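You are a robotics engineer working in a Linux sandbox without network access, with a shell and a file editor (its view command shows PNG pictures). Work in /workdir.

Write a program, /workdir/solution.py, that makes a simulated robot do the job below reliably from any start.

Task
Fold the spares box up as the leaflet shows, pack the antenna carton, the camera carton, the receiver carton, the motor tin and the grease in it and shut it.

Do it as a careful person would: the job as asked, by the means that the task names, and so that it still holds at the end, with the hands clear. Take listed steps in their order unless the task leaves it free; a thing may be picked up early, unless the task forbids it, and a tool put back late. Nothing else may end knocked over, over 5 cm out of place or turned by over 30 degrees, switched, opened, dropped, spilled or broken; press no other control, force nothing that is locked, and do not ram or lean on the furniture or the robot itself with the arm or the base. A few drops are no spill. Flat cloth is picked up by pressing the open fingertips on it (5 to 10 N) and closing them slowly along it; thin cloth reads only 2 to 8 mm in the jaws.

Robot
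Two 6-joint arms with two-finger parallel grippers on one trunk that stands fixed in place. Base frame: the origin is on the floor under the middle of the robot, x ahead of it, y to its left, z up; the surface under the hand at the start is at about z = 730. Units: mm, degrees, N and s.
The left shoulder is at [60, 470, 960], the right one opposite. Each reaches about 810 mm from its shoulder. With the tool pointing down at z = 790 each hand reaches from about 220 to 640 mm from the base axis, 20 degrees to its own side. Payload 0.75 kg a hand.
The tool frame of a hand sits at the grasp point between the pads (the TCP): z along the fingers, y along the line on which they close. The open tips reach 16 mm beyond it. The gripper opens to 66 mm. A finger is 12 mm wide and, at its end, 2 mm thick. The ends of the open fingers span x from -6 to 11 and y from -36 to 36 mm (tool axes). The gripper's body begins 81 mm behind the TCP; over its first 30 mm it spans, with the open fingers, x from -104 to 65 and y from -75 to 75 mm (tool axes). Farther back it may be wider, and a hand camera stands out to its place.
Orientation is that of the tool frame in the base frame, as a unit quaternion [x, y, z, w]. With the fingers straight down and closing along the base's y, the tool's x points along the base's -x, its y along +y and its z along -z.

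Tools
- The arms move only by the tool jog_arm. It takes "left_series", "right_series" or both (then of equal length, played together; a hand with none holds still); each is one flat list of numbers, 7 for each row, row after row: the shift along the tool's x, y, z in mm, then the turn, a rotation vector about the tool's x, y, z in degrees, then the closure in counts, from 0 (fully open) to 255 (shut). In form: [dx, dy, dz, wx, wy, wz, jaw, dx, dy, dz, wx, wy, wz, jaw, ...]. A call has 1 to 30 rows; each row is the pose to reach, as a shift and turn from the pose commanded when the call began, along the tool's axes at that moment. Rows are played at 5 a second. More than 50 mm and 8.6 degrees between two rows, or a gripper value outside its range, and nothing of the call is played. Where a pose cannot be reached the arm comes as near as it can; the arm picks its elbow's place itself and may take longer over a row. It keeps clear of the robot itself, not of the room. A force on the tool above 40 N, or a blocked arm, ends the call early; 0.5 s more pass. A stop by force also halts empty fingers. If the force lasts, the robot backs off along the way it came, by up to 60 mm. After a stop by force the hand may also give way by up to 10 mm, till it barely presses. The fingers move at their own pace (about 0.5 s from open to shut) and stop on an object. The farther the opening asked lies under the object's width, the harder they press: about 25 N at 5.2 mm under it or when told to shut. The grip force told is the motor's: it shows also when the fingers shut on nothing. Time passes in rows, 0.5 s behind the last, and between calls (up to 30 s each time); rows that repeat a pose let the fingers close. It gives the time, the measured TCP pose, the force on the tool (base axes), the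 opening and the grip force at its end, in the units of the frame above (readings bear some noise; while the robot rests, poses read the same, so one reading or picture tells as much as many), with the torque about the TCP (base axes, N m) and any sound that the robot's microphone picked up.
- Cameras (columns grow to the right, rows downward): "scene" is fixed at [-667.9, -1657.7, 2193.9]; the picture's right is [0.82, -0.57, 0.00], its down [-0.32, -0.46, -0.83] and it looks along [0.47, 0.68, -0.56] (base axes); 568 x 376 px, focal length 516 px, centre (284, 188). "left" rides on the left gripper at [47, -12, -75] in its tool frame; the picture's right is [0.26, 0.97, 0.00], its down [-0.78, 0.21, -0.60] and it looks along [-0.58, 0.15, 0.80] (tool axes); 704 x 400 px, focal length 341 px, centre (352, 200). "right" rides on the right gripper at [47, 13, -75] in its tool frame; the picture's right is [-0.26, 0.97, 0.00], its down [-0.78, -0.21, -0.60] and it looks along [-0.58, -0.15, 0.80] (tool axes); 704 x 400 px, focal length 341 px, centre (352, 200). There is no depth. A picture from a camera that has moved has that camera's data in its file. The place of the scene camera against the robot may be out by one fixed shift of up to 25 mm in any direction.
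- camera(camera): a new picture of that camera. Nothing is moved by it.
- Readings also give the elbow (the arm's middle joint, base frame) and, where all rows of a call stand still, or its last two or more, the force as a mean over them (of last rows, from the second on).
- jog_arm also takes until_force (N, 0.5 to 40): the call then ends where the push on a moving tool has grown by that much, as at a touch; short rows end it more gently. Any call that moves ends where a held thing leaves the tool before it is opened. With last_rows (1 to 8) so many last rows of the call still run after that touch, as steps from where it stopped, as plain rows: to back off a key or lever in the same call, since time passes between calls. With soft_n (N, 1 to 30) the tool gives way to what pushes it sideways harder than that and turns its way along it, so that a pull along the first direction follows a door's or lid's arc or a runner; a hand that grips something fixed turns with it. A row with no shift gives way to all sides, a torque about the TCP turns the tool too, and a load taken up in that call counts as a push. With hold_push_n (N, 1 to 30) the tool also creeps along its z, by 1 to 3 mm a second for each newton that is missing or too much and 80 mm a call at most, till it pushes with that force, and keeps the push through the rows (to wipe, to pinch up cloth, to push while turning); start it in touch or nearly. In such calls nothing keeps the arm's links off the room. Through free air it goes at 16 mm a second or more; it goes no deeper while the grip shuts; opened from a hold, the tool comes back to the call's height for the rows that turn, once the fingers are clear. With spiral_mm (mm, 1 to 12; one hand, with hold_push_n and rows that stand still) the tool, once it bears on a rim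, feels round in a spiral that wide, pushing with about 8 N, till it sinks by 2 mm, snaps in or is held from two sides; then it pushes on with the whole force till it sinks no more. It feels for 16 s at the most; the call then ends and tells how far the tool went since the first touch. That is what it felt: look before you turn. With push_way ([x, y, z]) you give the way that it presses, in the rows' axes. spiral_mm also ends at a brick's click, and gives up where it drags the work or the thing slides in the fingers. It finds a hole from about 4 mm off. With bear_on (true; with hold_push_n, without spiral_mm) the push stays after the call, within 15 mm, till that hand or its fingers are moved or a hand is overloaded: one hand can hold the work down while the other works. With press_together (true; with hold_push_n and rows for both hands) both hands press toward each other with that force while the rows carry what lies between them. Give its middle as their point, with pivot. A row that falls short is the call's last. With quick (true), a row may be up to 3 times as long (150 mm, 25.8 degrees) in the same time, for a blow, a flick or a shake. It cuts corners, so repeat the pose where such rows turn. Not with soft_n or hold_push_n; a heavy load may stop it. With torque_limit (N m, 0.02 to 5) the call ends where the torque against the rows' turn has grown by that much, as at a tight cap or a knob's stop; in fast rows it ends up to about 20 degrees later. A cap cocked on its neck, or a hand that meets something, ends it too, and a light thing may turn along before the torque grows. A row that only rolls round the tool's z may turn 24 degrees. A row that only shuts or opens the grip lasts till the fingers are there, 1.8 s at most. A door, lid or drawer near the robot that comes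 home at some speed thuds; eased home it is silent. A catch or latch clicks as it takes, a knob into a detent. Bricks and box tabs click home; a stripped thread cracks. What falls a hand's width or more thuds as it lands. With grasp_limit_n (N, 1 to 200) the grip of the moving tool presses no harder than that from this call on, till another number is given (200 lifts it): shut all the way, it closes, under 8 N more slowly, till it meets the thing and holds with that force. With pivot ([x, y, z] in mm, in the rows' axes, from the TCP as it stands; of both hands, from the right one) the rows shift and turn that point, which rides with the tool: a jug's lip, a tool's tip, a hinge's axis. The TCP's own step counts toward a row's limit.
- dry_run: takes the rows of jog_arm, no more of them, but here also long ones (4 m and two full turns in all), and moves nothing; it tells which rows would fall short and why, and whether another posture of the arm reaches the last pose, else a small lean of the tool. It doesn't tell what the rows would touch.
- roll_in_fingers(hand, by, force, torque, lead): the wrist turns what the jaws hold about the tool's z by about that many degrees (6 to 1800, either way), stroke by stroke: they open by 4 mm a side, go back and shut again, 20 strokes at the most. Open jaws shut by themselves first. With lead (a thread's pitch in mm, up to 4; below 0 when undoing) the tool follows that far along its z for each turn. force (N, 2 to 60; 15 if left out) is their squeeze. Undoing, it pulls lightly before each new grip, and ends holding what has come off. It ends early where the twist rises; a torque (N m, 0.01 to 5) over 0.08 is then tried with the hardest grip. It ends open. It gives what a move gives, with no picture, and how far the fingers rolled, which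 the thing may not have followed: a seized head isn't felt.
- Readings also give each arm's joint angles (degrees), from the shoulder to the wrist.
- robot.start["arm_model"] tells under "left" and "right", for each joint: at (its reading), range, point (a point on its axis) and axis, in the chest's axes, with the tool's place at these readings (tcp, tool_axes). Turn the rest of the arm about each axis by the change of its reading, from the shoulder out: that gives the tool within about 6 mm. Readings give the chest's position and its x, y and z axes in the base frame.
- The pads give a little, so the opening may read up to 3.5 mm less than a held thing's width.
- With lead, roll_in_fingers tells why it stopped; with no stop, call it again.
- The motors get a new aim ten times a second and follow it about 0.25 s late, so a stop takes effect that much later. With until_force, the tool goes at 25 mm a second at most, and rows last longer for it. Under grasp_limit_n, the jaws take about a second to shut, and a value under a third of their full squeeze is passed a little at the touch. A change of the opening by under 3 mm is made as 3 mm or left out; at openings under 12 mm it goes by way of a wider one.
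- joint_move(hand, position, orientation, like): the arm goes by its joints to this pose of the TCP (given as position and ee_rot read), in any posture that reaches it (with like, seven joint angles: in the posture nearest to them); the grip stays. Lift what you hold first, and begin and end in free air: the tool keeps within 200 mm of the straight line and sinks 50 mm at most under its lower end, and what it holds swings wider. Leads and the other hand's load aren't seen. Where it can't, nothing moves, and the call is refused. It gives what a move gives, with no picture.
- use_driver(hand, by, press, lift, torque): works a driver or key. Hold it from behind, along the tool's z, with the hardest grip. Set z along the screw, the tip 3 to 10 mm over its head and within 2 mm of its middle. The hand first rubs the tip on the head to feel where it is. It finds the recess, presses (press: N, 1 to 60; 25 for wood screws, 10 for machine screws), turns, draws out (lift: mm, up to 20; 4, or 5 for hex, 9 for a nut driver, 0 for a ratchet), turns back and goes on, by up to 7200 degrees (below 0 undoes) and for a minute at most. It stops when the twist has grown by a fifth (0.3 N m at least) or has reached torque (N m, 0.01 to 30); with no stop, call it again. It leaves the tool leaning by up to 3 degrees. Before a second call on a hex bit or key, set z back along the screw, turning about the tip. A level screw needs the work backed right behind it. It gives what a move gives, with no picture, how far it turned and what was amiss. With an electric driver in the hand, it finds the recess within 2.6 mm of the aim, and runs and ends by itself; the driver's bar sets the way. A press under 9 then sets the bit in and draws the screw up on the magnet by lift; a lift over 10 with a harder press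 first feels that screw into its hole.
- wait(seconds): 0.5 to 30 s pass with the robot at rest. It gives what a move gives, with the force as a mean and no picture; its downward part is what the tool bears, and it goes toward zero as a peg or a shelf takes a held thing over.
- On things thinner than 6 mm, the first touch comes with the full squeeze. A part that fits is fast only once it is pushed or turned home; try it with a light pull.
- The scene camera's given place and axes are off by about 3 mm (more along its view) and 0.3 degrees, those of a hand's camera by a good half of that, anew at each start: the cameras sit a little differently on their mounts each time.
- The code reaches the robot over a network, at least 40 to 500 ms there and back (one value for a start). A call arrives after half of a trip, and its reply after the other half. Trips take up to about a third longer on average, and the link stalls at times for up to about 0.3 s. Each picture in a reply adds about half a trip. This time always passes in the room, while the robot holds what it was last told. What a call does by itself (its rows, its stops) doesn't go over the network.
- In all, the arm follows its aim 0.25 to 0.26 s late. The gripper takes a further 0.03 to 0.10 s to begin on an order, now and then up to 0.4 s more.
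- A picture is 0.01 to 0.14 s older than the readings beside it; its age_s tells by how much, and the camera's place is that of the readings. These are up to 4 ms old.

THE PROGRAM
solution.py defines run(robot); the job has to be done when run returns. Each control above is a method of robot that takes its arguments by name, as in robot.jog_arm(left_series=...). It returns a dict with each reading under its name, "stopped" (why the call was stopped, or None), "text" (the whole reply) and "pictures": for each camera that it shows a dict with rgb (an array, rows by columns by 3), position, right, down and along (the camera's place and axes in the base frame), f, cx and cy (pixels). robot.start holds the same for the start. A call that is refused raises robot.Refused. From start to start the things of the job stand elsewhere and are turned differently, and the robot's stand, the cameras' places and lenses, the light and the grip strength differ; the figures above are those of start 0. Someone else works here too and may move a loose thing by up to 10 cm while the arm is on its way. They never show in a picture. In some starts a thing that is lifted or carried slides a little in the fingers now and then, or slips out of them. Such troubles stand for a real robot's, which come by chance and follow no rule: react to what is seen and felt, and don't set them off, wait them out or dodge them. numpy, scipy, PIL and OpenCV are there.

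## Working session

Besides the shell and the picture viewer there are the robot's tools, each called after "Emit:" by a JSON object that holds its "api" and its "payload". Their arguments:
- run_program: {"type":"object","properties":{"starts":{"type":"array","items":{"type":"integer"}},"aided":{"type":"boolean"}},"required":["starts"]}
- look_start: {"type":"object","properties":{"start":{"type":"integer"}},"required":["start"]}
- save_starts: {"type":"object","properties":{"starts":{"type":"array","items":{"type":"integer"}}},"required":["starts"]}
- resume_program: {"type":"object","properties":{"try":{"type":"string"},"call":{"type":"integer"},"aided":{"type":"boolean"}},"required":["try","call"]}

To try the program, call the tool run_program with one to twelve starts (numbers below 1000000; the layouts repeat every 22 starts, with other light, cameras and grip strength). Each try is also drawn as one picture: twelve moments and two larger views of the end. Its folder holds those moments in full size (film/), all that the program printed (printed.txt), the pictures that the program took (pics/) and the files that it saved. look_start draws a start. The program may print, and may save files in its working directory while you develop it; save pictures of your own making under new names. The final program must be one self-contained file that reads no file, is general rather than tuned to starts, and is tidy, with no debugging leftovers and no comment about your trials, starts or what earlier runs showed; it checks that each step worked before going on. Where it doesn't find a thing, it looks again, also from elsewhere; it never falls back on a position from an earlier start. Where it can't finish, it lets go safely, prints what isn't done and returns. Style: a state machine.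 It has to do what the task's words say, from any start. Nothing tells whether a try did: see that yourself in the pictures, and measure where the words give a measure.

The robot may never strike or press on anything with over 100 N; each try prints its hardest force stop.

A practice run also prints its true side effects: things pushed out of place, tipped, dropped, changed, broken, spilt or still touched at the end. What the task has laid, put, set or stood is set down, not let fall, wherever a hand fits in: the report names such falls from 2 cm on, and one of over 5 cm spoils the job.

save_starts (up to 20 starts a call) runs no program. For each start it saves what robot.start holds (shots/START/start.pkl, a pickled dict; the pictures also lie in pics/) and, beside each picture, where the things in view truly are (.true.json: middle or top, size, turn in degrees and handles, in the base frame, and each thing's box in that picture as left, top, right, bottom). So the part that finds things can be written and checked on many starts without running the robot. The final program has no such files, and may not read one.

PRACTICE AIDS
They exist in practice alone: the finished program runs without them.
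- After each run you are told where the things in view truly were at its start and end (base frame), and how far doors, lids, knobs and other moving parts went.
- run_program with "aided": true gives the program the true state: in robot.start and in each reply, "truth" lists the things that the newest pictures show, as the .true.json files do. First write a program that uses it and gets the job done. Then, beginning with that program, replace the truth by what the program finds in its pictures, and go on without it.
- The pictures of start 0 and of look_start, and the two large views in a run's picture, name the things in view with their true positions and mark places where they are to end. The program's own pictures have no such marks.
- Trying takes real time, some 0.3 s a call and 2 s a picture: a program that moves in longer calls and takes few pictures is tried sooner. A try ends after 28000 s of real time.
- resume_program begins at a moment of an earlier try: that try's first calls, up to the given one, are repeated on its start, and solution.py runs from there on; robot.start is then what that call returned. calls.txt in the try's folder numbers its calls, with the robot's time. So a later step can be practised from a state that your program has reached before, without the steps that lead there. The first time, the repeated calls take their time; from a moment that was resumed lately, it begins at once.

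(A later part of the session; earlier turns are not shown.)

```bash
cd /workdir; cat dev/ops.py dev/ops2.py
```

```text
from mot import *
UPZ=lambda M,d: T([0,0,d])@M
def rest(h): return T([330,SIDE[h]*260,900],Rx(-SIDE[h]*15)@DOWN)
def move_item(b,h,name,xy,yaw2=None):
    t=b.things[name]; c=np.array(t['centre']); yaw=t['yaw'] if t['size'][0]!=t['size'][1] else 0
    yaw=(yaw+90)%180-90; yaw2=yaw if yaw2 is None else yaw2
    A=tip([c[0],c[1],734],Rz(yaw)@DOWN); B=tip([xy[0],xy[1],735],Rz(yaw2)@DOWN)
    b.reach(**{h:W(UPZ(A,60),66)}); b.play(step=12,**{h:A}); b.play(**{h:W(A,t['size'][1]-6)},hold=2,tag='grip')
    b.play(**{h:[UPZ(A,35),UPZ(B,35),B]}); b.play(**{h:[W(B,66),W(B,66),UPZ(B,80)]},tag='put')
def hold(b,h,F,x,y,N=14,lean=25,z=3,turn=0):
    R=Rx(lean)@Rz(turn)@DOWN
    b.reach(**{h:[W(place(F,h,[x,y,70],R),0),place(F,h,[x,y,z+10],R)]})
    b.play(step=4,tag='hold',**{h:[place(F,h,[x,y,z],R),W(None,None,[0,0,-N])]})
def unhold(b,h):
    M=b.pose(h); b.arm[h]['M']=M
    b.play(step=10,**{h:[W(M),UPZ(M,10),UPZ(M,80)]})
def cs(a): return np.cos(np.radians(a)),np.sin(np.radians(a))
def lift(b,h,F,x,d,Rad,top=55,lean=10,push=10,dbg=False):
    """hinge at y=-d of frame F, flap of radius Rad lying towards -y"""
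    R=Rx(lean)@DOWN; off=(3,-33,16); P=lambda y,z: place(F,h,[x,y,z],R,off); I=inv(F)
    at=lambda: ap(I@b.pose(h),(3,33*SIDE[h],16))*[1,-SIDE[h],1]
    V=lambda y,z: vec(F,h,[0,y,z])
    y0=-d-Rad-8
    b.reach(**{h:[W(P(y0,50),66),P(y0,6)]})
    b.play(step=3,**{h:P(y0,-2.5)}); z0=at()[2]
    b.arm[h]['M']=P(y0,z0)
    b.play(step=3,**{h:[W(P(y0+3,z0),None,V(0,-1)),W(P(-d-Rad,z0),None,V(2,-2)),W(None,None,V(push,-2))]})
    e=at(); print('   table z',round(z0,1),'edge at',fmt(e-[x,-d-Rad,0]))
    d=-e[1]-Rad; b.arm[h]['M']=P(e[1],z0)
    def A(a):
        c,s_=cs(a); ft=a/50
        return W(P(-d-Rad*c,z0+Rad*s_),None,V(push*c+ft*s_,-push*s_+ft*c))
    angs=[0,2,5]+list(np.arange(10,top,6.))+[top]
    if dbg:
        for k in range(0,len(angs),3): b.play(step=5,tag=f'a{angs[k:k+3][-1]}',**{h:[A(a) for a in angs[k:k+3]]})
    else: b.play(step=5,tag=f'lift {top}',**{h:[A(a) for a in angs]})
    c,s_=cs(top); M=A(top).M
    b.play(step=8,tag='let go',**{h:[W(M),P(-d-(Rad+5)*c-3,(Rad+5)*s_),P(y0-4,Rad*s_)]})
def sweep(b,h,F,x,d,Rad,top,lean=20,a0=22,r2=None,endF=3,dbg=False):
    R=Rx(lean)@DOWN; off=(3,-33,16); P=lambda y,z: place(F,h,[x,y,z],R,off)
    V=lambda y,z: vec(F,h,[0,y,z]); r2=r2 or Rad*0.68
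    b.reach(**{h:[W(P(-d-Rad-10,20),66),P(-d-Rad-8,4)]})
    def A(a):
        r=np.interp(a,[5,30,70],[Rad-2,Rad-7,r2]); c,s_=cs(a); ft=np.interp(a,[0,90,180],[0.5,2,endF])
        return W(P(-d-r*c,r*s_+1.5+3*a/180),None,V(ft*s_,ft*c))
    angs=list(np.arange(5,top,8.))+[top]
    if dbg:
        for k in range(0,len(angs),3): b.play(step=5,tag=f'a{angs[k:k+3][-1]}',**{h:[A(a) for a in angs[k:k+3]]})
    else: b.play(step=5,tag=f'sweep {top}',hold=2,**{h:[A(a) for a in angs]})
    b.play(step=8,tag='back',**{h:[W(A(a).M) for a in np.arange(top-10,60,-12)]+[P(-d-22,35),P(-d-22,75)]})
from ops import *
def hinge(F,h,x,d):
    """frame on the hinge that lies d toward h's side of F"""
    return F@T([x,SIDE[h]*d,0])
PAD=(3,-33,16)
class Finger:
    """outer open finger of hand h, working in hinge frame G (flap toward -y)"""
    def __init__(s,b,h,G): s.b=b; s.h=h; s.G=G
    def w(s,y,z,lean,fy=0,fz=0,gap=66,x=0):
        return W(place(s.G,s.h,[x,y,z],Rx(lean)@DOWN,(3,-gap/2,16)),gap,vec(s.G,s.h,[0,fy,fz]))
    def at(s):
        g=s.b.r[s.h+'_finger_gap']
        return ap(inv(s.G)@s.b.pose(s.h),(3,g/2*SIDE[s.h],16))*[1,-SIDE[s.h],1]
    def play(s,ws,dbg=0,tag='',**kw):
        if dbg:
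            for k in range(0,len(ws),dbg): s.b.play(tag=f'{tag} {k}',**{s.h:ws[k:k+dbg]},**kw); print('      at',fmt(s.at()))
        else: return s.b.play(tag=tag,**{s.h:ws},**kw)
def lift2(b,h,G,R,top=45,lean=0,push=13,dbg=0,need=4.5):
    f=Finger(b,h,G); y0=-R-9
    b.reach(**{h:[f.w(y0,50,lean),f.w(y0,6,lean)]})
    f.play([f.w(y0,-3,lean)],step=3); z0=f.at()[2]
    b.arm[h]['M']=f.w(y0,z0,lean).M
    f.play([f.w(y0+3,z0,lean,0,-2),f.w(-R,z0,lean,2,-3),f.w(-R,z0,lean,push,-3)],step=3)
    e=f.at(); print('   table z',round(z0,1),'edge at',fmt(e-[0,-R,0]))
    y=e[1]+R; b.arm[h]['M']=f.w(e[1],z0,lean).M
    def A(a):
        c,s_=cs(a); ft=need*min(a/14,1); p=np.interp(a,[0,20,45],[push,push,push*0.6])
        return f.w(y-R*c,z0+R*s_,lean+a/4,p*c+ft*s_,-p*s_+ft*c)
    f.play([A(a) for a in [0,2,5]+list(np.arange(10,top,5.))+[top]],dbg,'lift',step=5)
    e=f.at(); r=np.hypot(e[1]-y,e[2]-z0); a=np.degrees(np.arctan2(e[2]-z0,y-e[1])); print(f'   r={r:.1f} a={a:.0f}')
    b.arm[h]['M']=b.pose(h); L=lean+top/4
    f.play([f.w(e[1],e[2],L),f.w(e[1]-8,e[2]+2,L),f.w(y0-6,e[2],L)],0,'let go',step=8)
    return y,z0
def sweep2(b,h,G,R,top,y=0,z0=0,lean=(30,22),dbg=0,need=3.5,gapend=66,r2=None):
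    f=Finger(b,h,G); r2=r2 or R*0.7
    b.reach(**{h:[f.w(y-R-12,z0+20,lean[0]),f.w(y-R-8,z0+2,lean[0])]})
    def A(a):
        r=np.interp(a,[0,30,70],[R-2,R-9,r2]); c,s_=cs(a); ft=need*np.interp(a,[10,90,180],[0,0.8,1.3])
        return f.w(y-r*c-1.5*s_,z0+1.5+r*s_-1.5*c,np.interp(a,[30,90],lean),ft*s_,ft*c,np.interp(a,[100,150],[66,gapend]))
    f.play([A(a) for a in list(np.arange(2,top,8.))+[top]],dbg,f'sweep {top}',step=5,hold=0 if dbg else 2)
    back=[A(a) for a in np.arange(top-10,top*0.5,-12)]
    for w in back: w.F*=0
    f.play(back+[f.w(y-R*0.9,R*0.8,lean[1]),f.w(y-R*0.9,R+30,lean[1])],0,'back',step=8)
def ear(b,h,F,end,sigma0=87,sigma=84,top=156,r=34,zt=27,dbg=0,e1=-39):
    """end=-1 front, +1 back"""
    def P(e,sg=sigma,z=zt):
        S=T([end*58,-86,1.5],Rx(90-sg))@T(R=Rz(end*e))
        M=S@tip([end*r,0,z],Rz(0 if end>0 else 180)@DOWN)
        return F@(MIR@M@MIR if h=='left' else M)
    A=P(e1,sigma0,75)
    q=ik(h,A,b.q(h))
    b.reach(turn=8,**{h:[W(A,36),P(e1,sigma0,50)]})
    b.play(step=10,tag='pinch',**{h:[W(P(e1,sigma0)),W(None,0),W(None,0),W(None,0)]})
    es=list(np.arange(e1,top,8.))+[top]
    ws=[W(P(e)) for e in es]
    if dbg:
        for k in range(0,len(ws),dbg): b.play(turn=8,tag=f'e{es[k:k+dbg][-1]}',**{h:ws[k:k+dbg]})
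    else: b.play(turn=8,tag=f'ear {top}',hold=1,**{h:ws})
    e0=0.6*(top-14)
    b.play(turn=8,tag='back',**{h:[W(P(e)) for e in np.linspace(top,e0,9)]+[W(P(e0,sigma0),20),W(None,20)]})
    b.play(step=12,tag='up',**{h:P(e0,sigma0,80)})
def turnbox(b,h,F2,sigma=86):
    F=b.box()
    def P(F,sg,z=28):
        M=T([0,-86,1.5],Rx(90-sg))@tip([0,0,z],DOWN)
        return F@(MIR@M@MIR if h=='left' else M)
    b.reach(turn=8,**{h:[W(P(F,85,80),30),P(F,85,50)]})
    b.play(step=10,tag='pinch',**{h:[W(P(F,85)),W(None,0),W(None,0),W(P(F,sigma))]})
    b.play(step=12,turn=5,tag='turn',**{h:[P(interp(F,F2,t),sigma) for t in np.linspace(0,1,7)[1:]]})
    b.play(step=10,tag='free',**{h:[W(P(F2,sigma),34),W(P(F2,sigma,80))]})
def roll(b,h,G,dbg=0):
    """G: frame on the front wall hinge"""
    f=Finger(b,h,G)
    def B(y,z,lean,gap,fy=0,fz=0):
        return W(place(G,h,[0,y,z],Rx(lean)@DOWN,(3,gap/2+1,16)),gap,vec(G,h,[0,fy,fz]))
    r=72
    def S(a):
        c,s_=cs(a); ft=np.interp(a,[40,90],[0,3])
        return B(-r*c-3*s_,1.5+r*s_-3*c,20,50,ft*s_,ft*c)
    b.reach(**{h:[B(-110,110,20,50),B(-110,42,20,50)]})
    f.play([S(a) for a in np.arange(45,91,9)],dbg,'upright',step=8)
    def Rl(t):
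        c,s_=cs(t); h2=np.array([0,46.4])+7.6*np.array(cs(t/2))[::-1]
        p=h2+24*np.array([s_,c])+2.5*np.array([-c,s_]); ft=np.interp(t,[0,30,180],[3,7,7])
        lean=np.interp(t,[60,150],[20,3])
        gap=np.interp(t,[0,60,90],[50,45,p[0]+3]) if t<90 else p[0]+2
        return B(p[0],p[1],lean,gap,ft*c*(t<90),-ft*s_)
    f.play([Rl(t) for t in np.arange(10,171,10)],dbg,'roll',step=8)
    f.play([B(5.5,21,2,0)]*4,0,'squeeze')
    f.play([B(12,21,2,18),B(12,21,2,18),B(12,70,2,18)],0,'open',step=12)
def chain(fw,wt,iw):
    """H2 point and direction of inner wall in hinge frame (y,z)"""
    d=lambda a: np.array([-cs(a)[0],cs(a)[1]])
    return np.array([0,1.5])+45*d(fw)+7.6*d(fw+wt), d(fw+wt+iw)
def crease_inner(b,h,G,fw0=41,fw1=18,top=84,rho=14,dbg=0):
    def P(fw,wt,iw,rho=rho,gap=None):
        p,d=chain(fw,wt,iw); p=p+rho*d
        return W(place(G,h,[0,*p],Rx(90-fw-wt-iw)@DOWN),gap)
    b.reach(**{h:[P(fw0,0,0,75,36),P(fw0,0,0,55)]})
    b.play(step=10,tag='pinch',**{h:[P(fw0,0,0),W(None,0),W(None,0),W(None,0)]})
    ws=[P(fw0+(fw1-fw0)*t,min(10,60*t),top*t) for t in np.linspace(0,1,13)[1:]]
    Finger(b,h,G).play(ws,dbg,'crease')
    b.play(tag='back',**{h:[P(fw0-10,0,45),P(fw0-10,0,45,gap=20),P(fw0-10,0,45,gap=20),P(fw0-10,0,45,70)]})
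def roll2(b,h,G,dbg=0,fw0=26):
    f=Finger(b,h,G)
    def B(y,z,lean,gap,fy=0,fz=0):
        return W(place(G,h,[0,y,z],Rx(lean)@DOWN,(3,gap/2+1,16)),gap,vec(G,h,[0,fy,fz]))
    def P(fw,wt,iw,rho,lean,ft,gap=None):
        p,d=chain(fw,wt,iw); n=np.array([d[1],-d[0]]); p=p+rho*d-2.5*n
        return B(*p,lean,gap or (p[0]+4)/cs(lean)[0],ft*n[0]*(n[0]>0),ft*n[1])
    b.reach(**{h:[B(-72,110,15,52),B(-72,46,15,52)]})
    f.play([P(fw0+(90-fw0)*t,5*t,40+18*t,24,15,4*t,52) for t in np.linspace(0,1,7)],dbg,'upright',step=8)
    ws=[P(90,5+7*t,58+22*t,24,15,4+5*t,52-10*t) for t in np.linspace(0,1,4)[1:]]
    ws+=[P(90,12+73*t,80,24+7*t,15-13*t,9) for t in np.linspace(0,1,9)[1:]]
    f.play(ws,dbg,'roll',step=8)
    f.play([B(5.5,19,2,0)]*4,0,'squeeze')
    f.play([B(12,19,2,18),B(12,19,2,18),B(12,70,2,18)],0,'open',step=12)
def brace(b,h,B,u=28,N=14,lean=25,vin=40,vout=87.5):
    """B box frame; straddle the left side (v>0)"""
    R=Ry(lean)@Rx(4)@DOWN
    def P(z,gap,F=(0,0,0)): return W(B@tip([u,vin,z],R,(3,-gap/2,16)),gap,F)
    b.reach(turn=8,**{h:[P(90,66),P(14,66)]})
    b.play(step=4,tag='brace',**{h:[P(3,66),P(3,66,[0,0,-N])]})
    b.play(step=3,tag='upright',hold=2,**{h:[P(3,g,[0,0,-N]) for g in np.linspace(66,vout-vin,4)]})
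def roll3(b,h,G,dbg=0,fw0=26,fw=74):
    f=Finger(b,h,G)
    def B(y,z,lean,gap,fy=0,fz=0):
        return W(place(G,h,[0,y,z],Rx(lean)@DOWN,(3,gap/2+1,16)),gap,vec(G,h,[0,fy,fz]))
    def P(fw,wt,iw,rho,lean,fy,fz,gap):
        p,d=chain(fw,wt,iw); n=np.array([d[1],-d[0]]); p=p+rho*d-2.5*n
        return B(*p,lean,gap,fy,fz)
    b.reach(**{h:[B(-72,110,15,54),B(-72,46,15,54)]})
    f.play([P(fw0+(fw-fw0)*t,5*t,40+14*t,28,15,3*t,0,54) for t in np.linspace(0,1,6)],dbg and 6,'upright',step=8)
    K=np.array([[fw,5,54,28,15,3,0,54],[fw,12,80,28,15,1,-7,54],[fw+2,40,82,28,12,0,-9,50],[fw+8,65,82,29,8,-2,-7,38],[fw+14,85,82,30,3,0,-2,14]],float)
    ws=[P(*(K[i]+(K[i+1]-K[i])*t)) for i in range(4) for t in (1/3,2/3,1)]
    f.play(ws,dbg,'roll',step=8)
    f.play([B(5.5,17,2,0)]*4,0,'squeeze')
    f.play([B(12,17,2,18),B(12,17,2,18),B(12,70,2,18)],0,'open',step=12)
def away(b,h):
    b.play(**{h:UPZ(b.pose(h),30)}); b.play(turn=8,**{h:rest(h)})
def roll4(b,h,G,K,dbg=0,sub=2):
    """K rows: fw,wt,iw,rho,lean,fy,fz,gap"""
    f=Finger(b,h,G); K=np.array(K,float)
    def B(y,z,lean,gap,fy=0,fz=0):
        return W(place(G,h,[0,y,z],Rx(lean)@DOWN,(3,gap/2+1,16)),gap,vec(G,h,[0,fy,fz]))
    def P(fw,wt,iw,rho,lean,fy,fz,gap):
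        p,d=chain(fw,wt,iw); n=np.array([d[1],-d[0]]); p=p+rho*d-2.5*n
        return B(*p,lean,gap,fy,fz)
    b.reach(**{h:[B(-85,110,15,54),B(-85,46,15,54)]})
    f.play([P(*(K[0]+(K[1]-K[0])*t)) for t in np.linspace(0,1,6)],dbg and 6,'upright',step=8)
    ws=[P(*(K[i]+(K[i+1]-K[i])*t/sub)) for i in range(1,len(K)-1) for t in range(1,sub+1)]
    f.play(ws,dbg,'roll',step=8)
    f.play([B(5.5,17,2,0)]*4,0,'squeeze')
    f.play([B(12,17,2,18),B(12,17,2,18),B(12,70,2,18)],0,'open',step=12)
def crease_top(b,h,G,fw0=41,fw1=14,top=92,rho=1,dbg=0):
    def P(fw,wt,rho=rho,gap=None):
        p,d=chain(fw,wt,0); p=p+(rho-7.6)*d
        return W(place(G,h,[0,*p],Rx(90-fw-wt)@DOWN),gap)
    b.reach(**{h:[P(fw0,0,85,30),P(fw0,0,62)]})
    b.play(step=10,tag='pinch',**{h:[P(fw0,0),W(None,0),W(None,0),W(None,0)]})
    ws=[P(fw0+(fw1-fw0)*t,top*t) for t in np.linspace(0,1,13)[1:]]
    Finger(b,h,G).play(ws,dbg,'crease')
    b.play(tag='back',**{h:[P(fw0-10,45),P(fw0-10,45,gap=20),P(fw0-10,45,gap=20),P(fw0-10,45,75)]})
def carry(b,h,F2,at='left'):
    """pinch a wall of the locked tray and move the box to F2"""
    F=b.box()
    L={'left':tip([0,86,28],DOWN),'right':tip([0,-86,28],DOWN),'front':tip([-57.7,0,28],Rz(-90)@DOWN)}[at]
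    b.reach(turn=8,**{h:[W(UPZ(F@L,60),36),UPZ(F@L,25)]})
    b.play(step=10,tag='pinch',**{h:[W(F@L),W(None,0),W(None,0),W(None,0)]})
    b.play(step=15,turn=6,tag='carry',**{h:[interp(F,F2,t)@L for t in np.linspace(0,1,7)[1:]]})
    b.play(step=10,tag='free',**{h:[W(F2@L,36),W(F2@L,36),W(UPZ(F2@L,60))]})
def hold2(b,h,F,x,y,N=16,lean=30,z=3,gap=66,turn=90):
    R=Rx(lean)@Rz(turn)@DOWN
    b.reach(turn=8,**{h:[W(place(F,h,[x,y,70],R),gap),place(F,h,[x,y,z+10],R)]})
    b.play(step=4,tag='hold',**{h:[place(F,h,[x,y,z],R),W(None,None,[0,0,-N])]})
def sweep3(b,h,G,R,top,y=0,z0=0,dbg=0,need=6,a0=15):
    """closed fingers"""
    f=Finger(b,h,G); r2=R*0.72
    b.reach(**{h:[f.w(y-R-16,z0+25,33,gap=0),f.w(y-R-10,z0+2,33,gap=0)]})
    def A(a):
        r=np.interp(a,[0,30,70],[R-2,R-9,r2]); c,s_=cs(a); ft=need*np.interp(a,[10,90,180],[0,0.8,1.3])
        return f.w(y-r*c-3.5*s_,z0+1.5+r*s_-1.5*c,np.interp(a,[70,150],[33,18]),ft*s_,ft*c,0)
    f.play([A(a) for a in list(np.arange(2,top,8.))+[top]],dbg,f'sweep {top}',step=5,hold=0 if dbg else 2)
    back=[A(a) for a in np.arange(top-10,top*0.5,-12)]
    for w in back: w.F*=0
    f.play(back+[f.w(y-R*0.6,R*0.8,30,gap=0),f.w(y-R*0.6,R+30,25,gap=0)],0,'back',step=8)
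def stop(b,h,F,z=36,lean=35,N=0):
    """F: frame with -y toward the front of the box"""
    G=hinge(F,h,0,63); f=Finger(b,h,G)
    b.reach(turn=8,**{h:[f.w(-25,90,lean,gap=0),f.w(-14,z,lean,gap=0)]})
    f.play([f.w(-4,z,lean,gap=0)],0,'stop',step=4)
def dirn(a): return np.array([-cs(a)[0],cs(a)[1]])
def pull_back(b,h,G,fl0=62,fl1=40,top=80,dbg=0):
    f=Finger(b,h,G)
    def P(a,fl,rho=13,gap=None,pull=0,ft=0):
        p=np.array([0,1.5])+158*dirn(a)+rho*dirn(a+fl); Fv=pull*dirn(a)+ft*dirn(a+90)
        return W(place(G,h,[0,*p],Rx(90-a-fl)@DOWN),gap,vec(G,h,[0,*Fv]))
    b.reach(**{h:[P(0,fl0,75,34),P(0,fl0,45)]})
    b.play(step=10,tag='pinch',**{h:[P(0,fl0),W(None,0),W(None,0),W(None,0)]})
    f.play([P(top*t,fl0+(fl1-fl0)*t,pull=4,ft=2) for t in np.linspace(0,1,13)[1:]],dbg,'pull',step=15)
    e=0.57*(top-13)
    b.play(step=15,tag='back',**{h:[P(a,fl0) for a in np.linspace(top-10,e,4)]+[P(e,fl0,gap=24),P(e,fl0,gap=24),P(e,fl0,60)]})
def lidpt(bw,lid,r,off=3.5): return np.array([0,1.5])+45.3*dirn(bw)+r*dirn(bw+lid)-off*dirn(bw+lid+90)
def stroke(b,h,G,K,dbg=0,sub=3,tag='stroke'):
    """rows: bw,lid,r,lean,force"""
    f=Finger(b,h,G); K=np.array(K,float)
    def P(bw,lid,r,lean,ft,off=3.5): return f.w(*lidpt(bw,lid,r,off),lean,*(ft*dirn(bw+lid+90)),0)
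    b.reach(**{h:[P(*K[0][:4],0,25)]})
    f.play([P(*(K[i]+(K[i+1]-K[i])*t/sub)) for i in range(len(K)-1) for t in range(i>0,sub+1)],dbg,tag,step=10)
def hem_pinch(b,h,F,lean=4,z=14,N=6):
    G=hinge(F,h,0,57.7); P=lambda z:place(G,h,[0,0,z],Rx(lean)@DOWN)
    b.reach(turn=8,**{h:[W(P(90),40),P(55)]})
    b.play(step=10,tag='hem pinch',**{h:[W(P(z)),W(None,0),W(None,0),W(None,0),W(None,0,[0,0,-N])]})
def hem_free(b,h):
    M=b.pose(h); b.arm[h]['M']=M
    b.play(step=12,**{h:[W(M,36),W(M,36),UPZ(M,70)]})
def fork(b,h,G,K,dbg=0,sub=3,tag='fork',off=1.5):
    """rows: bw,lid,r,lean,force,pull,gap"""
    f=Finger(b,h,G); K=np.array(K,float)
    def P(bw,lid,r,lean,ft,pull,gap): return f.w(*lidpt(bw,lid,r,off),lean,*(ft*dirn(bw+lid+90)+pull*dirn(bw+lid)),gap)
    f.play([P(*(K[i]+(K[i+1]-K[i])*t/sub)) for i in range(len(K)-1) for t in range(i>0,sub+1)],dbg,tag,step=12)
def corner_hold(b,h,F,N=15):
    f=Finger(b,h,hinge(F,h,0,63))
    b.reach(turn=8,**{h:[f.w(-25,90,45,gap=36),f.w(-10,34,45,gap=36)]})
    f.play([f.w(-1,34,45,gap=36),f.w(-1,39,45,0,0,gap=24),f.w(-1,40,45,0,0,gap=12),f.w(-1,40,45,0,-N,gap=12),f.w(-1,40,45,0,-N,gap=12)],0,'corner',step=4)
    print('    at',fmt(f.at()))
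def squeeze_ear(b,h,B,side,z=24,dbg=0,lean=0):
    """back ear on the side v=side*86"""
    def P(x,y,zz=z,gap=66): return W(B@tip([58+x,side*(86-y),zz],Ry(lean)@DOWN,(3,-side*gap/2,16)),gap)
    b.reach(turn=8,**{h:[P(32,22,80),P(32,22,50)]})
    ws=[P(28,22),P(8,22),P(-24,22),P(-28,20,gap=40),P(-28,10,gap=16),P(-28,4.5,gap=0),P(-28,4.5,gap=0),P(-28,4.5,gap=0)]
    Finger(b,h,B).play(ws,dbg,'squeeze',step=12)
    b.play(step=12,tag='off',**{h:[P(-28,20,gap=30),P(-28,20,gap=30),P(-28,20,85,gap=30)]})
def corner_path(b,h,G,K,dbg=0,sub=3,tag='lid'):
    """rows: bw,lid,r,off,lean,fy,fz"""
    f=Finger(b,h,G); K=np.array(K,float)
    def P(bw,lid,r,off,lean,fy,fz): return f.w(*lidpt(bw,lid,r,off),lean,fy,fz,0)
    b.reach(**{h:[P(*K[0])]})
    f.play([P(*(K[i]+(K[i+1]-K[i])*t/sub)) for i in range(len(K)-1) for t in range(1,sub+1)],dbg,tag,step=10)
LAYOUT=[('camera carton','left',-19,-46,'v',0),('receiver carton','left',-14,48,'v',0),('motor tin','right',-10,2,'u',0),('grease','right',30,-46,'v',0),('antenna carton','right',38,26,'u',-14)]
def pack(b,name,h,u,v,ax,off):
    t=b.things[name]; c=np.array(t['centre']); L,Wd,H=t['size']; B=b.box()
    I1=B@T([u,v,3],Rz(0 if ax=='v' else 90))
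    lean=SIDE[h]*18 if ax=='v' else 0
    best=None
    for flip in (0,180):
        Gp=tip([off,0,H-11],Ry(lean)@Rz(flip)@DOWN)
        for yaw in (range(0,360,15) if L==Wd else (t['yaw'],t['yaw']+180)):
            I0=T([c[0],c[1],730],Rz(yaw)); qs=[ik(h,UPZ(I@Gp,d),b.q(h)) for I in (I0,I1) for d in (0,60)]
            if min(map(margin,qs))<3: continue
            cost=abs(qs[0][5]-qs[2][5])+0.5*abs(qs[2][5])+abs(qs[0][3])+abs(qs[2][3])
            if best is None or cost<best[0]: best=(cost,I0@Gp,I1@Gp)
    _,A,P=best
    b.home(h,UPZ(A,90)); b.reach(**{h:W(UPZ(A,30),66)}); b.play(step=12,**{h:A}); b.play(**{h:W(A,Wd-6)},hold=2,tag='grip '+name)
    b.reach(turn=8,**{h:[UPZ(A,60),UPZ(P,58)]})
    b.play(step=10,tag='down',**{h:[UPZ(P,0)]}); b.play(step=10,**{h:[W(P,Wd+4),W(P,Wd+4),UPZ(P,80)]},tag='put')
    t=b.things[name]; print('   at',fmt(ap(inv(b.box()),t['centre'])),t['yaw'],t['tilt'])
```

```bash
cd /workdir; cat dev/mot.py dev/lib.py dev/clear.py dev/data.py; ls runs | tail -30
```

```text
from lib import *
BIAS=np.array([0,.87,.43,0,0,0]); FRIC=np.array([.14,.68,.5,.2,.28,.25]); STIFF=np.array([1.2,3.5,3.8,0.8,2.3,0.5])
SIDE={'left':1,'right':-1}; OTHER={'left':'right','right':'left'}
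MIR=np.diag([1,-1,1,1.])
def jawof(gap): return float(np.clip(255*(1-gap/66),0,255))
class W:
    def __init__(s,M,gap=None,F=(0,0,0)): s.M=M; s.gap=gap; s.F=np.array(F,float)
class Mover(Bot):
    def __init__(s,robot,resume=None):
        super().__init__(robot,resume); s.verbose=False
        if 'arm' not in s.ext:
            s.ext['arm']={h:dict(M=s.pose(h),F=np.zeros(3),gap=66.,sg=np.zeros(6),res=np.zeros(6)) for h in HANDS}
        s.arm=s.ext['arm']
    def qm(s,h):
        q=ik(h,s.pose(h),s.q(h)); return s.q(h) if q is None else q
    def home(s,h,M):
        s.jmove(h,M); s.arm[h].update(M=s.pose(h),F=np.zeros(3))
    def play(s,step=25,turn=6,hold=0,tag='',free=False,opts={},**ways):
        ways={h:[x if isinstance(x,W) else W(x) for x in (w if isinstance(w,list) else [w])] for h,w in ways.items()}
        m=max(len(w) for w in ways.values()); dense={}; cur={}
        for h,w in ways.items():
            a=s.arm[h]; cur[h]=W(s.pose(h) if free else a['M'],a['gap'],a['F']); dense[h]=[]; prev=cur[h]; out=[]
            for x in w+[w[-1]]*(m-len(w)):
                prev=W(prev.M if x.M is None else x.M,prev.gap if x.gap is None else x.gap,x.F); out.append(prev)
            ways[h]=out
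        for i in range(m):
            n=1
            for h in ways:
                D=inv(cur[h].M)@ways[h][i].M
                n=max(n,int(np.ceil(max(np.linalg.norm(D[:3,3])/step,np.linalg.norm(logR(D[:3,:3]))/turn,np.linalg.norm(ways[h][i].F-cur[h].F)/6)-1e-6)))
            for h in ways:
                A,B=cur[h],ways[h][i]
                dense[h]+=[W(interp(A.M,B.M,k/n),A.gap+(B.gap-A.gap)*k/n,A.F+(B.F-A.F)*k/n) for k in range(1,n+1)]
                cur[h]=B
        paths={}; q0={}; qd={}
        for h in ways:
            a=s.arm[h]; q0[h]=s.qm(h); qp=q0[h] if free else ik(h,a['M'],q0[h]); paths[h]=[]
            if qp is None: qp=q0[h]
            for x in dense[h]:
                q=ik(h,x.M,qp)
                if margin(q)<0.5: raise RuntimeError(f'{h} unreachable {fmt(x.M[:3,3])} {q}')
                a['sg']=np.clip(a['sg']+(q-qp)/0.06,-1,1); qp=q
                qc=q-BIAS-a['res']+FRIC*a['sg']+(jac(h,q)[:3].T@x.F/1000)/STIFF
                paths[h].append((fk(h,qc),jawof(max(x.gap,0))))
            paths[h]+=[paths[h][-1]]*hold; qd[h]=qp
            a.update(M=cur[h].M,gap=cur[h].gap,F=cur[h].F)
        r=s.rows(paths,tag=tag,**opts)
        bad=r.get('stopped') or any('out of reach' in x for x in r)
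        for h in (HANDS if r.get('stopped') else ways):
            a=s.arm[h]
            if bad: a.update(M=s.pose(h),F=np.zeros(3))
            elif free:
                q=s.qm(h); ok=(np.abs(a['sg'])>0.99)&(np.abs(qd[h]-q0[h])>0.1)
                a['res']=np.clip(a['res']+np.where(ok,0.8*(q-qd[h]),0),-0.8,0.8)
        s.report(ways,r,tag); s.log[-1]['ext']=pickle.dumps(s.ext)
        return r
    def report(s,hs,r,tag):
        out=f'#{s.n} {tag}'
        for h in hs:
            out+=f' |{h[0].upper()} e={fmt(s.pose(h)[:3,3]-s.arm[h]["M"][:3,3])} F={fmt(r[h+"_wrist_force"],0)} g={r[h+"_finger_gap"]:.0f}'
        known=('stopped','text','t','truth','pictures','chest position','chest axes','stops so far')
        for k,v in r.items():
            if k in known or k.startswith('left_') or k.startswith('right_') or 'joints allow' in k: continue
            out+=f' !!{k}: {v}'
        if r.get('stopped'): out=out.split(' !!')[0]+f' STOPPED {r["stopped"][:70]}'
        if tag or '!!' in out or 'STOPPED' in out: print(out+s.changes(r))
    def changes(s,r):
        out=''; seen=s.ext.setdefault('seen',{})
        for t in r.get('truth') or []:
            n=t['name'][11:]
            if n in SHORT:
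                if abs(t['now']-seen.get(n,0))>1: out+=f' {SHORT[n]}={t["now"]:.0f}'; seen[n]=t['now']
            elif t['name']=='spares box':
                v=(t['centre'],t['yaw'],t['tilt'])
                if v!=seen.get('box'): out+=f' box={fmt(t["centre"],0)}@{t["yaw"]+90:.0f}'+(f' tilt={t["tilt"]}' if t['tilt'] else ''); seen['box']=v
        return out
    def look(s,*cs):
        for c in cs:
            p=s.cam(c); print(f'#{s.n} cam {c}'+s.changes(s.log[-1]['r']))
        return p
    def reach(s,tol=1.2,tag='',**ways):
        kw={k:ways.pop(k) for k in list(ways) if k not in HANDS}
        r=s.play(free=True,**kw,**ways)
        for k in range(2):
            off={h:s.arm[h]['M'] for h in ways if np.linalg.norm(s.pose(h)[:3,3]-s.arm[h]['M'][:3,3])>tol}
            if not off: break
            r=s.play(free=True,**off)
        if tag: s.report(ways,r,tag)
        return r
def place(F,h,p,R,off=(3,0,16)):
    """p,R,off are written for the right hand in frame F; mirrored for the left"""
    M=tip(p,R,off)
    return F@(MIR@M@MIR if h=='left' else M)
def vec(F,h,v):
    v=np.array(v,float); v[1]*=-SIDE[h]; return F[:3,:3]@v
import numpy as np, pickle, os, cv2
from kin import *
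HANDS=('left','right')
DOWN=np.array([[-1,0,0],[0,1,0],[0,0,-1.]])
def meas(r,h): return T(r[h+'_position'],Rot.from_quat(r[h+'_ee_rot']).as_matrix())
def interp(A,B,t): return T(A[:3,3]*(1-t)+B[:3,3]*t,A[:3,:3]@rv(logR(A[:3,:3].T@B[:3,:3])*t))
def fmt(v,n=1): return '['+' '.join(f'{x:.{n}f}' for x in np.ravel(v))+']'
SHORT={'left side':'LS','right side':'RS','left front ear':'LFE','right front ear':'RFE','left back ear':'LBE','right back ear':'RBE','front wall':'FW','wall top':'WT','inner wall':'IW','back wall':'BW','lid':'LID','lid flap':'FLAP','left lid wing':'LW','right lid wing':'RW'}
class Bot:
    def __init__(s,robot,resume=None):
        s.robot=robot; s.r=robot.start; s.n=0; s.log=[]; s.things={}; s.verbose=True; s.ext={}
        s.cmd={h:meas(s.r,h) for h in HANDS}; s.jaw={h:0 for h in HANDS}
        if resume:
            d,n=resume
            L=pickle.load(open(f'/workdir/runs/{d}/log.pkl','rb'))
            s.log=[e for e in L if e['n']<=n]; e=s.log[-1]
            s.cmd={h:e['cmd'][h].copy() for h in HANDS}; s.jaw=dict(e['jaw']); s.n=n; s.things=dict(e['things']); s.ext=pickle.loads(e['ext']); s.r=e['last']
        else:
            s._note('start',s.r,{})
    def _note(s,kind,r,kw):
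        for t in r.get('truth',[]) or []: s.things[t['name']]=t
        if 'left_position' in r: s.r={k:v for k,v in r.items() if k!='pictures'}
        e=dict(n=s.n,kind=kind,r={k:v for k,v in r.items() if k!='pictures'},cmd={h:s.cmd[h].copy() for h in HANDS},jaw=dict(s.jaw),things=dict(s.things),last=s.r,ext=pickle.dumps(s.ext),pics={})
        for c,p in (r.get('pictures') or {}).items():
            e['pics'][c]={k:v for k,v in p.items() if k!='rgb'}
            fn=os.path.abspath(f'im_{s.n:03d}_{c}.png'); cv2.imwrite(fn,p['rgb'][...,::-1]); e['pics'][c]['file']=fn
        s.log.append(e)
    def save(s):
        s.log[-1]['ext']=pickle.dumps(s.ext); s.log[-1]['cmd']={h:s.cmd[h].copy() for h in HANDS}
        pickle.dump(s.log,open('log.pkl','wb'))
    def call(s,kind,**kw):
        r=getattr(s.robot,kind)(**kw); s.n+=1
        return r
    def pose(s,h): return meas(s.r,h)
    def q(s,h): return np.array(s.r[h+'_joint angles'])[[0,1,3,4,5,6]]
    def say(s,hands,r,tag=''):
        if not s.verbose: return
        out=f'#{s.n} t={r.get("t")} {tag}'
        for h in hands:
            M=s.pose(h)
            out+=f' | {h[0].upper()} p={fmt(M[:3,3])} e={fmt(M[:3,3]-s.cmd[h][:3,3])} er={fmt(logR(M[:3,:3]@s.cmd[h][:3,:3].T))} F={fmt(r[h+"_wrist_force"])} gap={r[h+"_finger_gap"]}/{r[h+"_grasp_force"]}'
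        known=('stopped','text','t','truth','pictures','chest position','chest axes')
        for k,v in r.items():
            if k in known or k.startswith('left_') or k.startswith('right_') or 'joints allow' in k: continue
            out+=f' !!{k}: {v}'
        if r.get('stopped'): out+=f' STOPPED {r["stopped"]}'
        out+=s.angles(r.get('truth'))
        print(out)
    def rows(s,paths,tag='',**kw):
        """paths: hand -> list of (pose, jaw), one a row"""
        n=max(len(p) for p in paths.values())
        paths={h:list(p)+[p[-1]]*(n-len(p)) for h,p in paths.items()}
        out={h:[] for h in paths}; cur={h:(s.cmd[h],s.jaw[h]) for h in paths}
        for i in range(n):
            m=1
            for h in paths:
                D=inv(cur[h][0])@paths[h][i][0]
                m=max(m,int(np.ceil(max(np.linalg.norm(D[:3,3])/48,np.linalg.norm(logR(D[:3,:3]))/8.4))))
            for h in paths:
                out[h]+=[(interp(cur[h][0],paths[h][i][0],k/m),paths[h][i][1]) for k in range(1,m+1)]; cur[h]=paths[h][i]
        paths=out; n=max(len(p) for p in paths.values())
        for k in range(0,n,30):
            args={}
            for h,p in paths.items():
                I=inv(s.cmd[h]); flat=[]
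                for M,j in p[k:k+30]:
                    D=I@M; flat+=[*D[:3,3],*logR(D[:3,:3]),j]
                args[h+'_series']=[round(float(x),3) for x in flat]
            r=s.call('jog_arm',**args,**kw)
            for h,p in paths.items(): s.cmd[h],s.jaw[h]=p[k:k+30][-1]
            bad=r.get('stopped') or any('out of reach' in x for x in r)
            s.r={k2:v for k2,v in r.items() if k2!='pictures'}
            s.say(paths,r,tag)
            if bad:
                for h in (HANDS if r.get('stopped') else paths): s.cmd[h]=s.pose(h)
            s._note('jog',r,kw)
            if bad: return r
        return r
    def move(s,left=None,right=None,step=25,turn=6,hold=0,tag='',**kw):
        """each: pose, or list of poses / (pose,jaw); waypoints of both hands are paired"""
        W={}
        for h,w in (('left',left),('right',right)):
            if w is None: continue
            if not isinstance(w,list): w=[w]
            j=s.jaw[h]; cur=s.cmd[h]; W[h]=[]
            for x in w:
                if isinstance(x,tuple):
                    j=x[1]; x=x[0]
                cur=cur if x is None else x
                W[h].append((cur,j))
        m=max(len(w) for w in W.values())
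        for h in W: W[h]+=[W[h][-1]]*(m-len(W[h]))
        paths={h:[] for h in W}; cur={h:(s.cmd[h],s.jaw[h]) for h in W}
        for i in range(m):
            n=1
            for h in W:
                D=inv(cur[h][0])@W[h][i][0]
                n=max(n,int(np.ceil(np.linalg.norm(D[:3,3])/step-1e-6)),int(np.ceil(np.linalg.norm(logR(D[:3,:3]))/turn-1e-6)))
            for h in W:
                paths[h]+=[(interp(cur[h][0],W[h][i][0],(k+1)/n),cur[h][1]+(W[h][i][1]-cur[h][1])*(k+1)/n) for k in range(n)]
                cur[h]=W[h][i]
        for h in W: paths[h]+=[paths[h][-1]]*hold
        return s.rows(paths,tag=tag,**kw)
    def jmove(s,h,M):
        q=ik(h,M,s.q(h))
        r=s.call('joint_move',hand=h,position=[float(x) for x in M[:3,3]],orientation=[float(x) for x in Rot.from_matrix(M[:3,:3]).as_quat()],like=[float(x) for x in np.insert(q,2,0)])
        s.cmd[h]=M.copy(); s._note('jmove',r,{}); s.say([h],r,'jmove'); return r
    def wait(s,t):
        r=s.call('wait',seconds=t); s._note('wait',r,{}); return r
    def go(s,h,w,**kw): return s.move(**{h:w},**kw)
    def cam(s,c):
        r=s.call('camera',camera=c); s._note('cam',r,{})
        if s.verbose: print(f'#{s.n} cam {c}',s.angles(r.get('truth')))
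        return r['pictures'][c]
    def angles(s,truth=None):
        out=''
        for t in truth or []:
            n=t['name'][11:]
            if n in SHORT and abs(t['now'])>0.4: out+=f' {SHORT[n]}={t["now"]:.0f}'
            if t['name']=='spares box': out+=f' box={t["centre"]} yaw={t["yaw"]} tilt={t["tilt"]}'
        return out
    def box(s):
        t=s.things['spares box']
        return T([t['centre'][0],t['centre'][1],730],Rz(t['yaw']+90))

def tip(p,R,off=(2.5,0,16)):
    """tool pose that puts the tool point off at p"""
    return T(np.asarray(p,float)-R@np.asarray(off,float),R)
CAM={'left':T([46.5,-13.4,-75.4],np.array([[.2562,-.7773,-.5746],[.9666,.2039,.1552],[-.0035,-.5952,.8036]])),
     'right':T([47.1,12.0,-75.9],np.array([[-.257,-.7748,-.5776],[.9664,-.2061,-.1535],[0,-.5976,.8018]]))}
for _M in CAM.values():
    _U,_,_V=np.linalg.svd(_M[:3,:3]); _M[:3,:3]=_U@_V
def lookat(h,pos,target,down):
    z=unit(np.array(target,float)-pos); x=unit(np.cross(down,z)); y=np.cross(z,x)
    return T(pos,np.array([x,y,z]).T)@inv(CAM[h])
import numpy as np
from kin import *
def boxpts(lo,hi,s=6):
    ax=[np.linspace(l,h,max(2,int((h-l)/s)+1)) for l,h in zip(lo,hi)]
    P=np.stack(np.meshgrid(*ax,indexing='ij'),-1).reshape(-1,3)
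    return P[((P==lo)|(P==hi)).any(1)]
def handpts(h,gap):
    P=[]
    for z in np.r_[np.arange(17,-48,-3.),-55,-62,-70]:
        t=min(1,(17-z)/64)
        for s in (1,-1):
            Q=boxpts(np.array([-2-25*t,gap/2+5*t,z]),np.array([9+22*t,gap/2+2+24*t,z]),4); Q[:,1]*=s; P.append(Q)
    c=-12 if h=='left' else 12
    for lo,hi in (([-23,-77,-98],[25,77,-72]),([-104,-22,-145],[-55,22,-95]),([47,c-18,-90],[66,c+18,-67]),([-35,-35,-210],[35,35,-98])):
        P.append(boxpts(np.array(lo,float),np.array(hi,float)))
    return np.vstack(P)
def gapbetween(A,B):
    from scipy.spatial import cKDTree
    d,i=cKDTree(A).query(B); k=d.argmin(); return d[k],B[k]
import pickle,glob,cv2,numpy as np
from vis import *
from lib import meas,fmt,SHORT
def log(name): return pickle.load(open(f'/workdir/runs/{name}/log.pkl','rb'))
def pics(L,white=None):
    white={} if white is None else white
    for e in L:
        for c,p in e['pics'].items():
            if c=='scene': continue
            p=dict(p); p['rgb']=cv2.imread(p['file'])[...,::-1].copy()
            P=Picture(p,meas(e['last'],c),e['last'][c+'_finger_gap'],white.get(c)); white.setdefault(c,P.white); P.name=c; P.e=e; P.n=e['n']; P.raw=p
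            q0=np.array(e['last'][c+'_joint angles'])[[0,1,3,4,5,6]]; P.q=ik(c,P.hand,q0)
            yield P
def flatbox(things):
    U={'spares box':0,'spares box lid':163.6,'spares box lid flap':238.5,'spares box inner wall':-135.5,'spares box back wall':84.5,'spares box front wall':-84,'spares box wall top':-110.2}
    u=np.array([U[n] for n in U if n in things]); p=np.array([things[n]['centre'][:2] for n in U if n in things])
    d=((u-u.mean())[:,None]*(p-p.mean(0))).sum(0); d/=np.linalg.norm(d)
    return T([*(p.mean(0)-u.mean()*d),730],Rz(np.degrees(np.arctan2(d[1],d[0]))))
def draw(P,model,M,ang={},fit=None):
    im=P.rgb.copy(); idx,x,n,_=outline(P,model,M,ang)
    for a in x: cv2.circle(im,tuple(np.round(a).astype(int)),1,(255,0,0),-1)
    if fit:
        for a,r in zip(fit['tgt'],fit['r']): im[int(round(a[1]))%400,int(round(a[0]))%704]=(0,255,0) if abs(r)<1.5 else (0,0,255)
    return im[::-1,::-1].copy()
def montage(ims,cols=2,sc=1,name='v.png'):
    ims=[cv2.resize(i,None,fx=sc,fy=sc,interpolation=cv2.INTER_AREA) for i in ims]
    while len(ims)%cols: ims.append(np.zeros_like(ims[0]))
    cv2.imwrite('/workdir/dev/'+name,np.vstack([np.hstack(ims[i:i+cols]) for i in range(0,len(ims),cols)])[...,::-1])
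029_start6
030_start6
031_start6
032_start6
033_start6
034_start6
035_start6
036_start6
037_start6
038_start6
039_start6
040_start6
041_start6
042_start6
043_start6
044_start6
045_start6
046_start6
047_start6
048_start6
049_start6
050_start6
051_start6
052_start6
053_start0
053_start11
053_start17
053_start19
053_start3
053_start8
```

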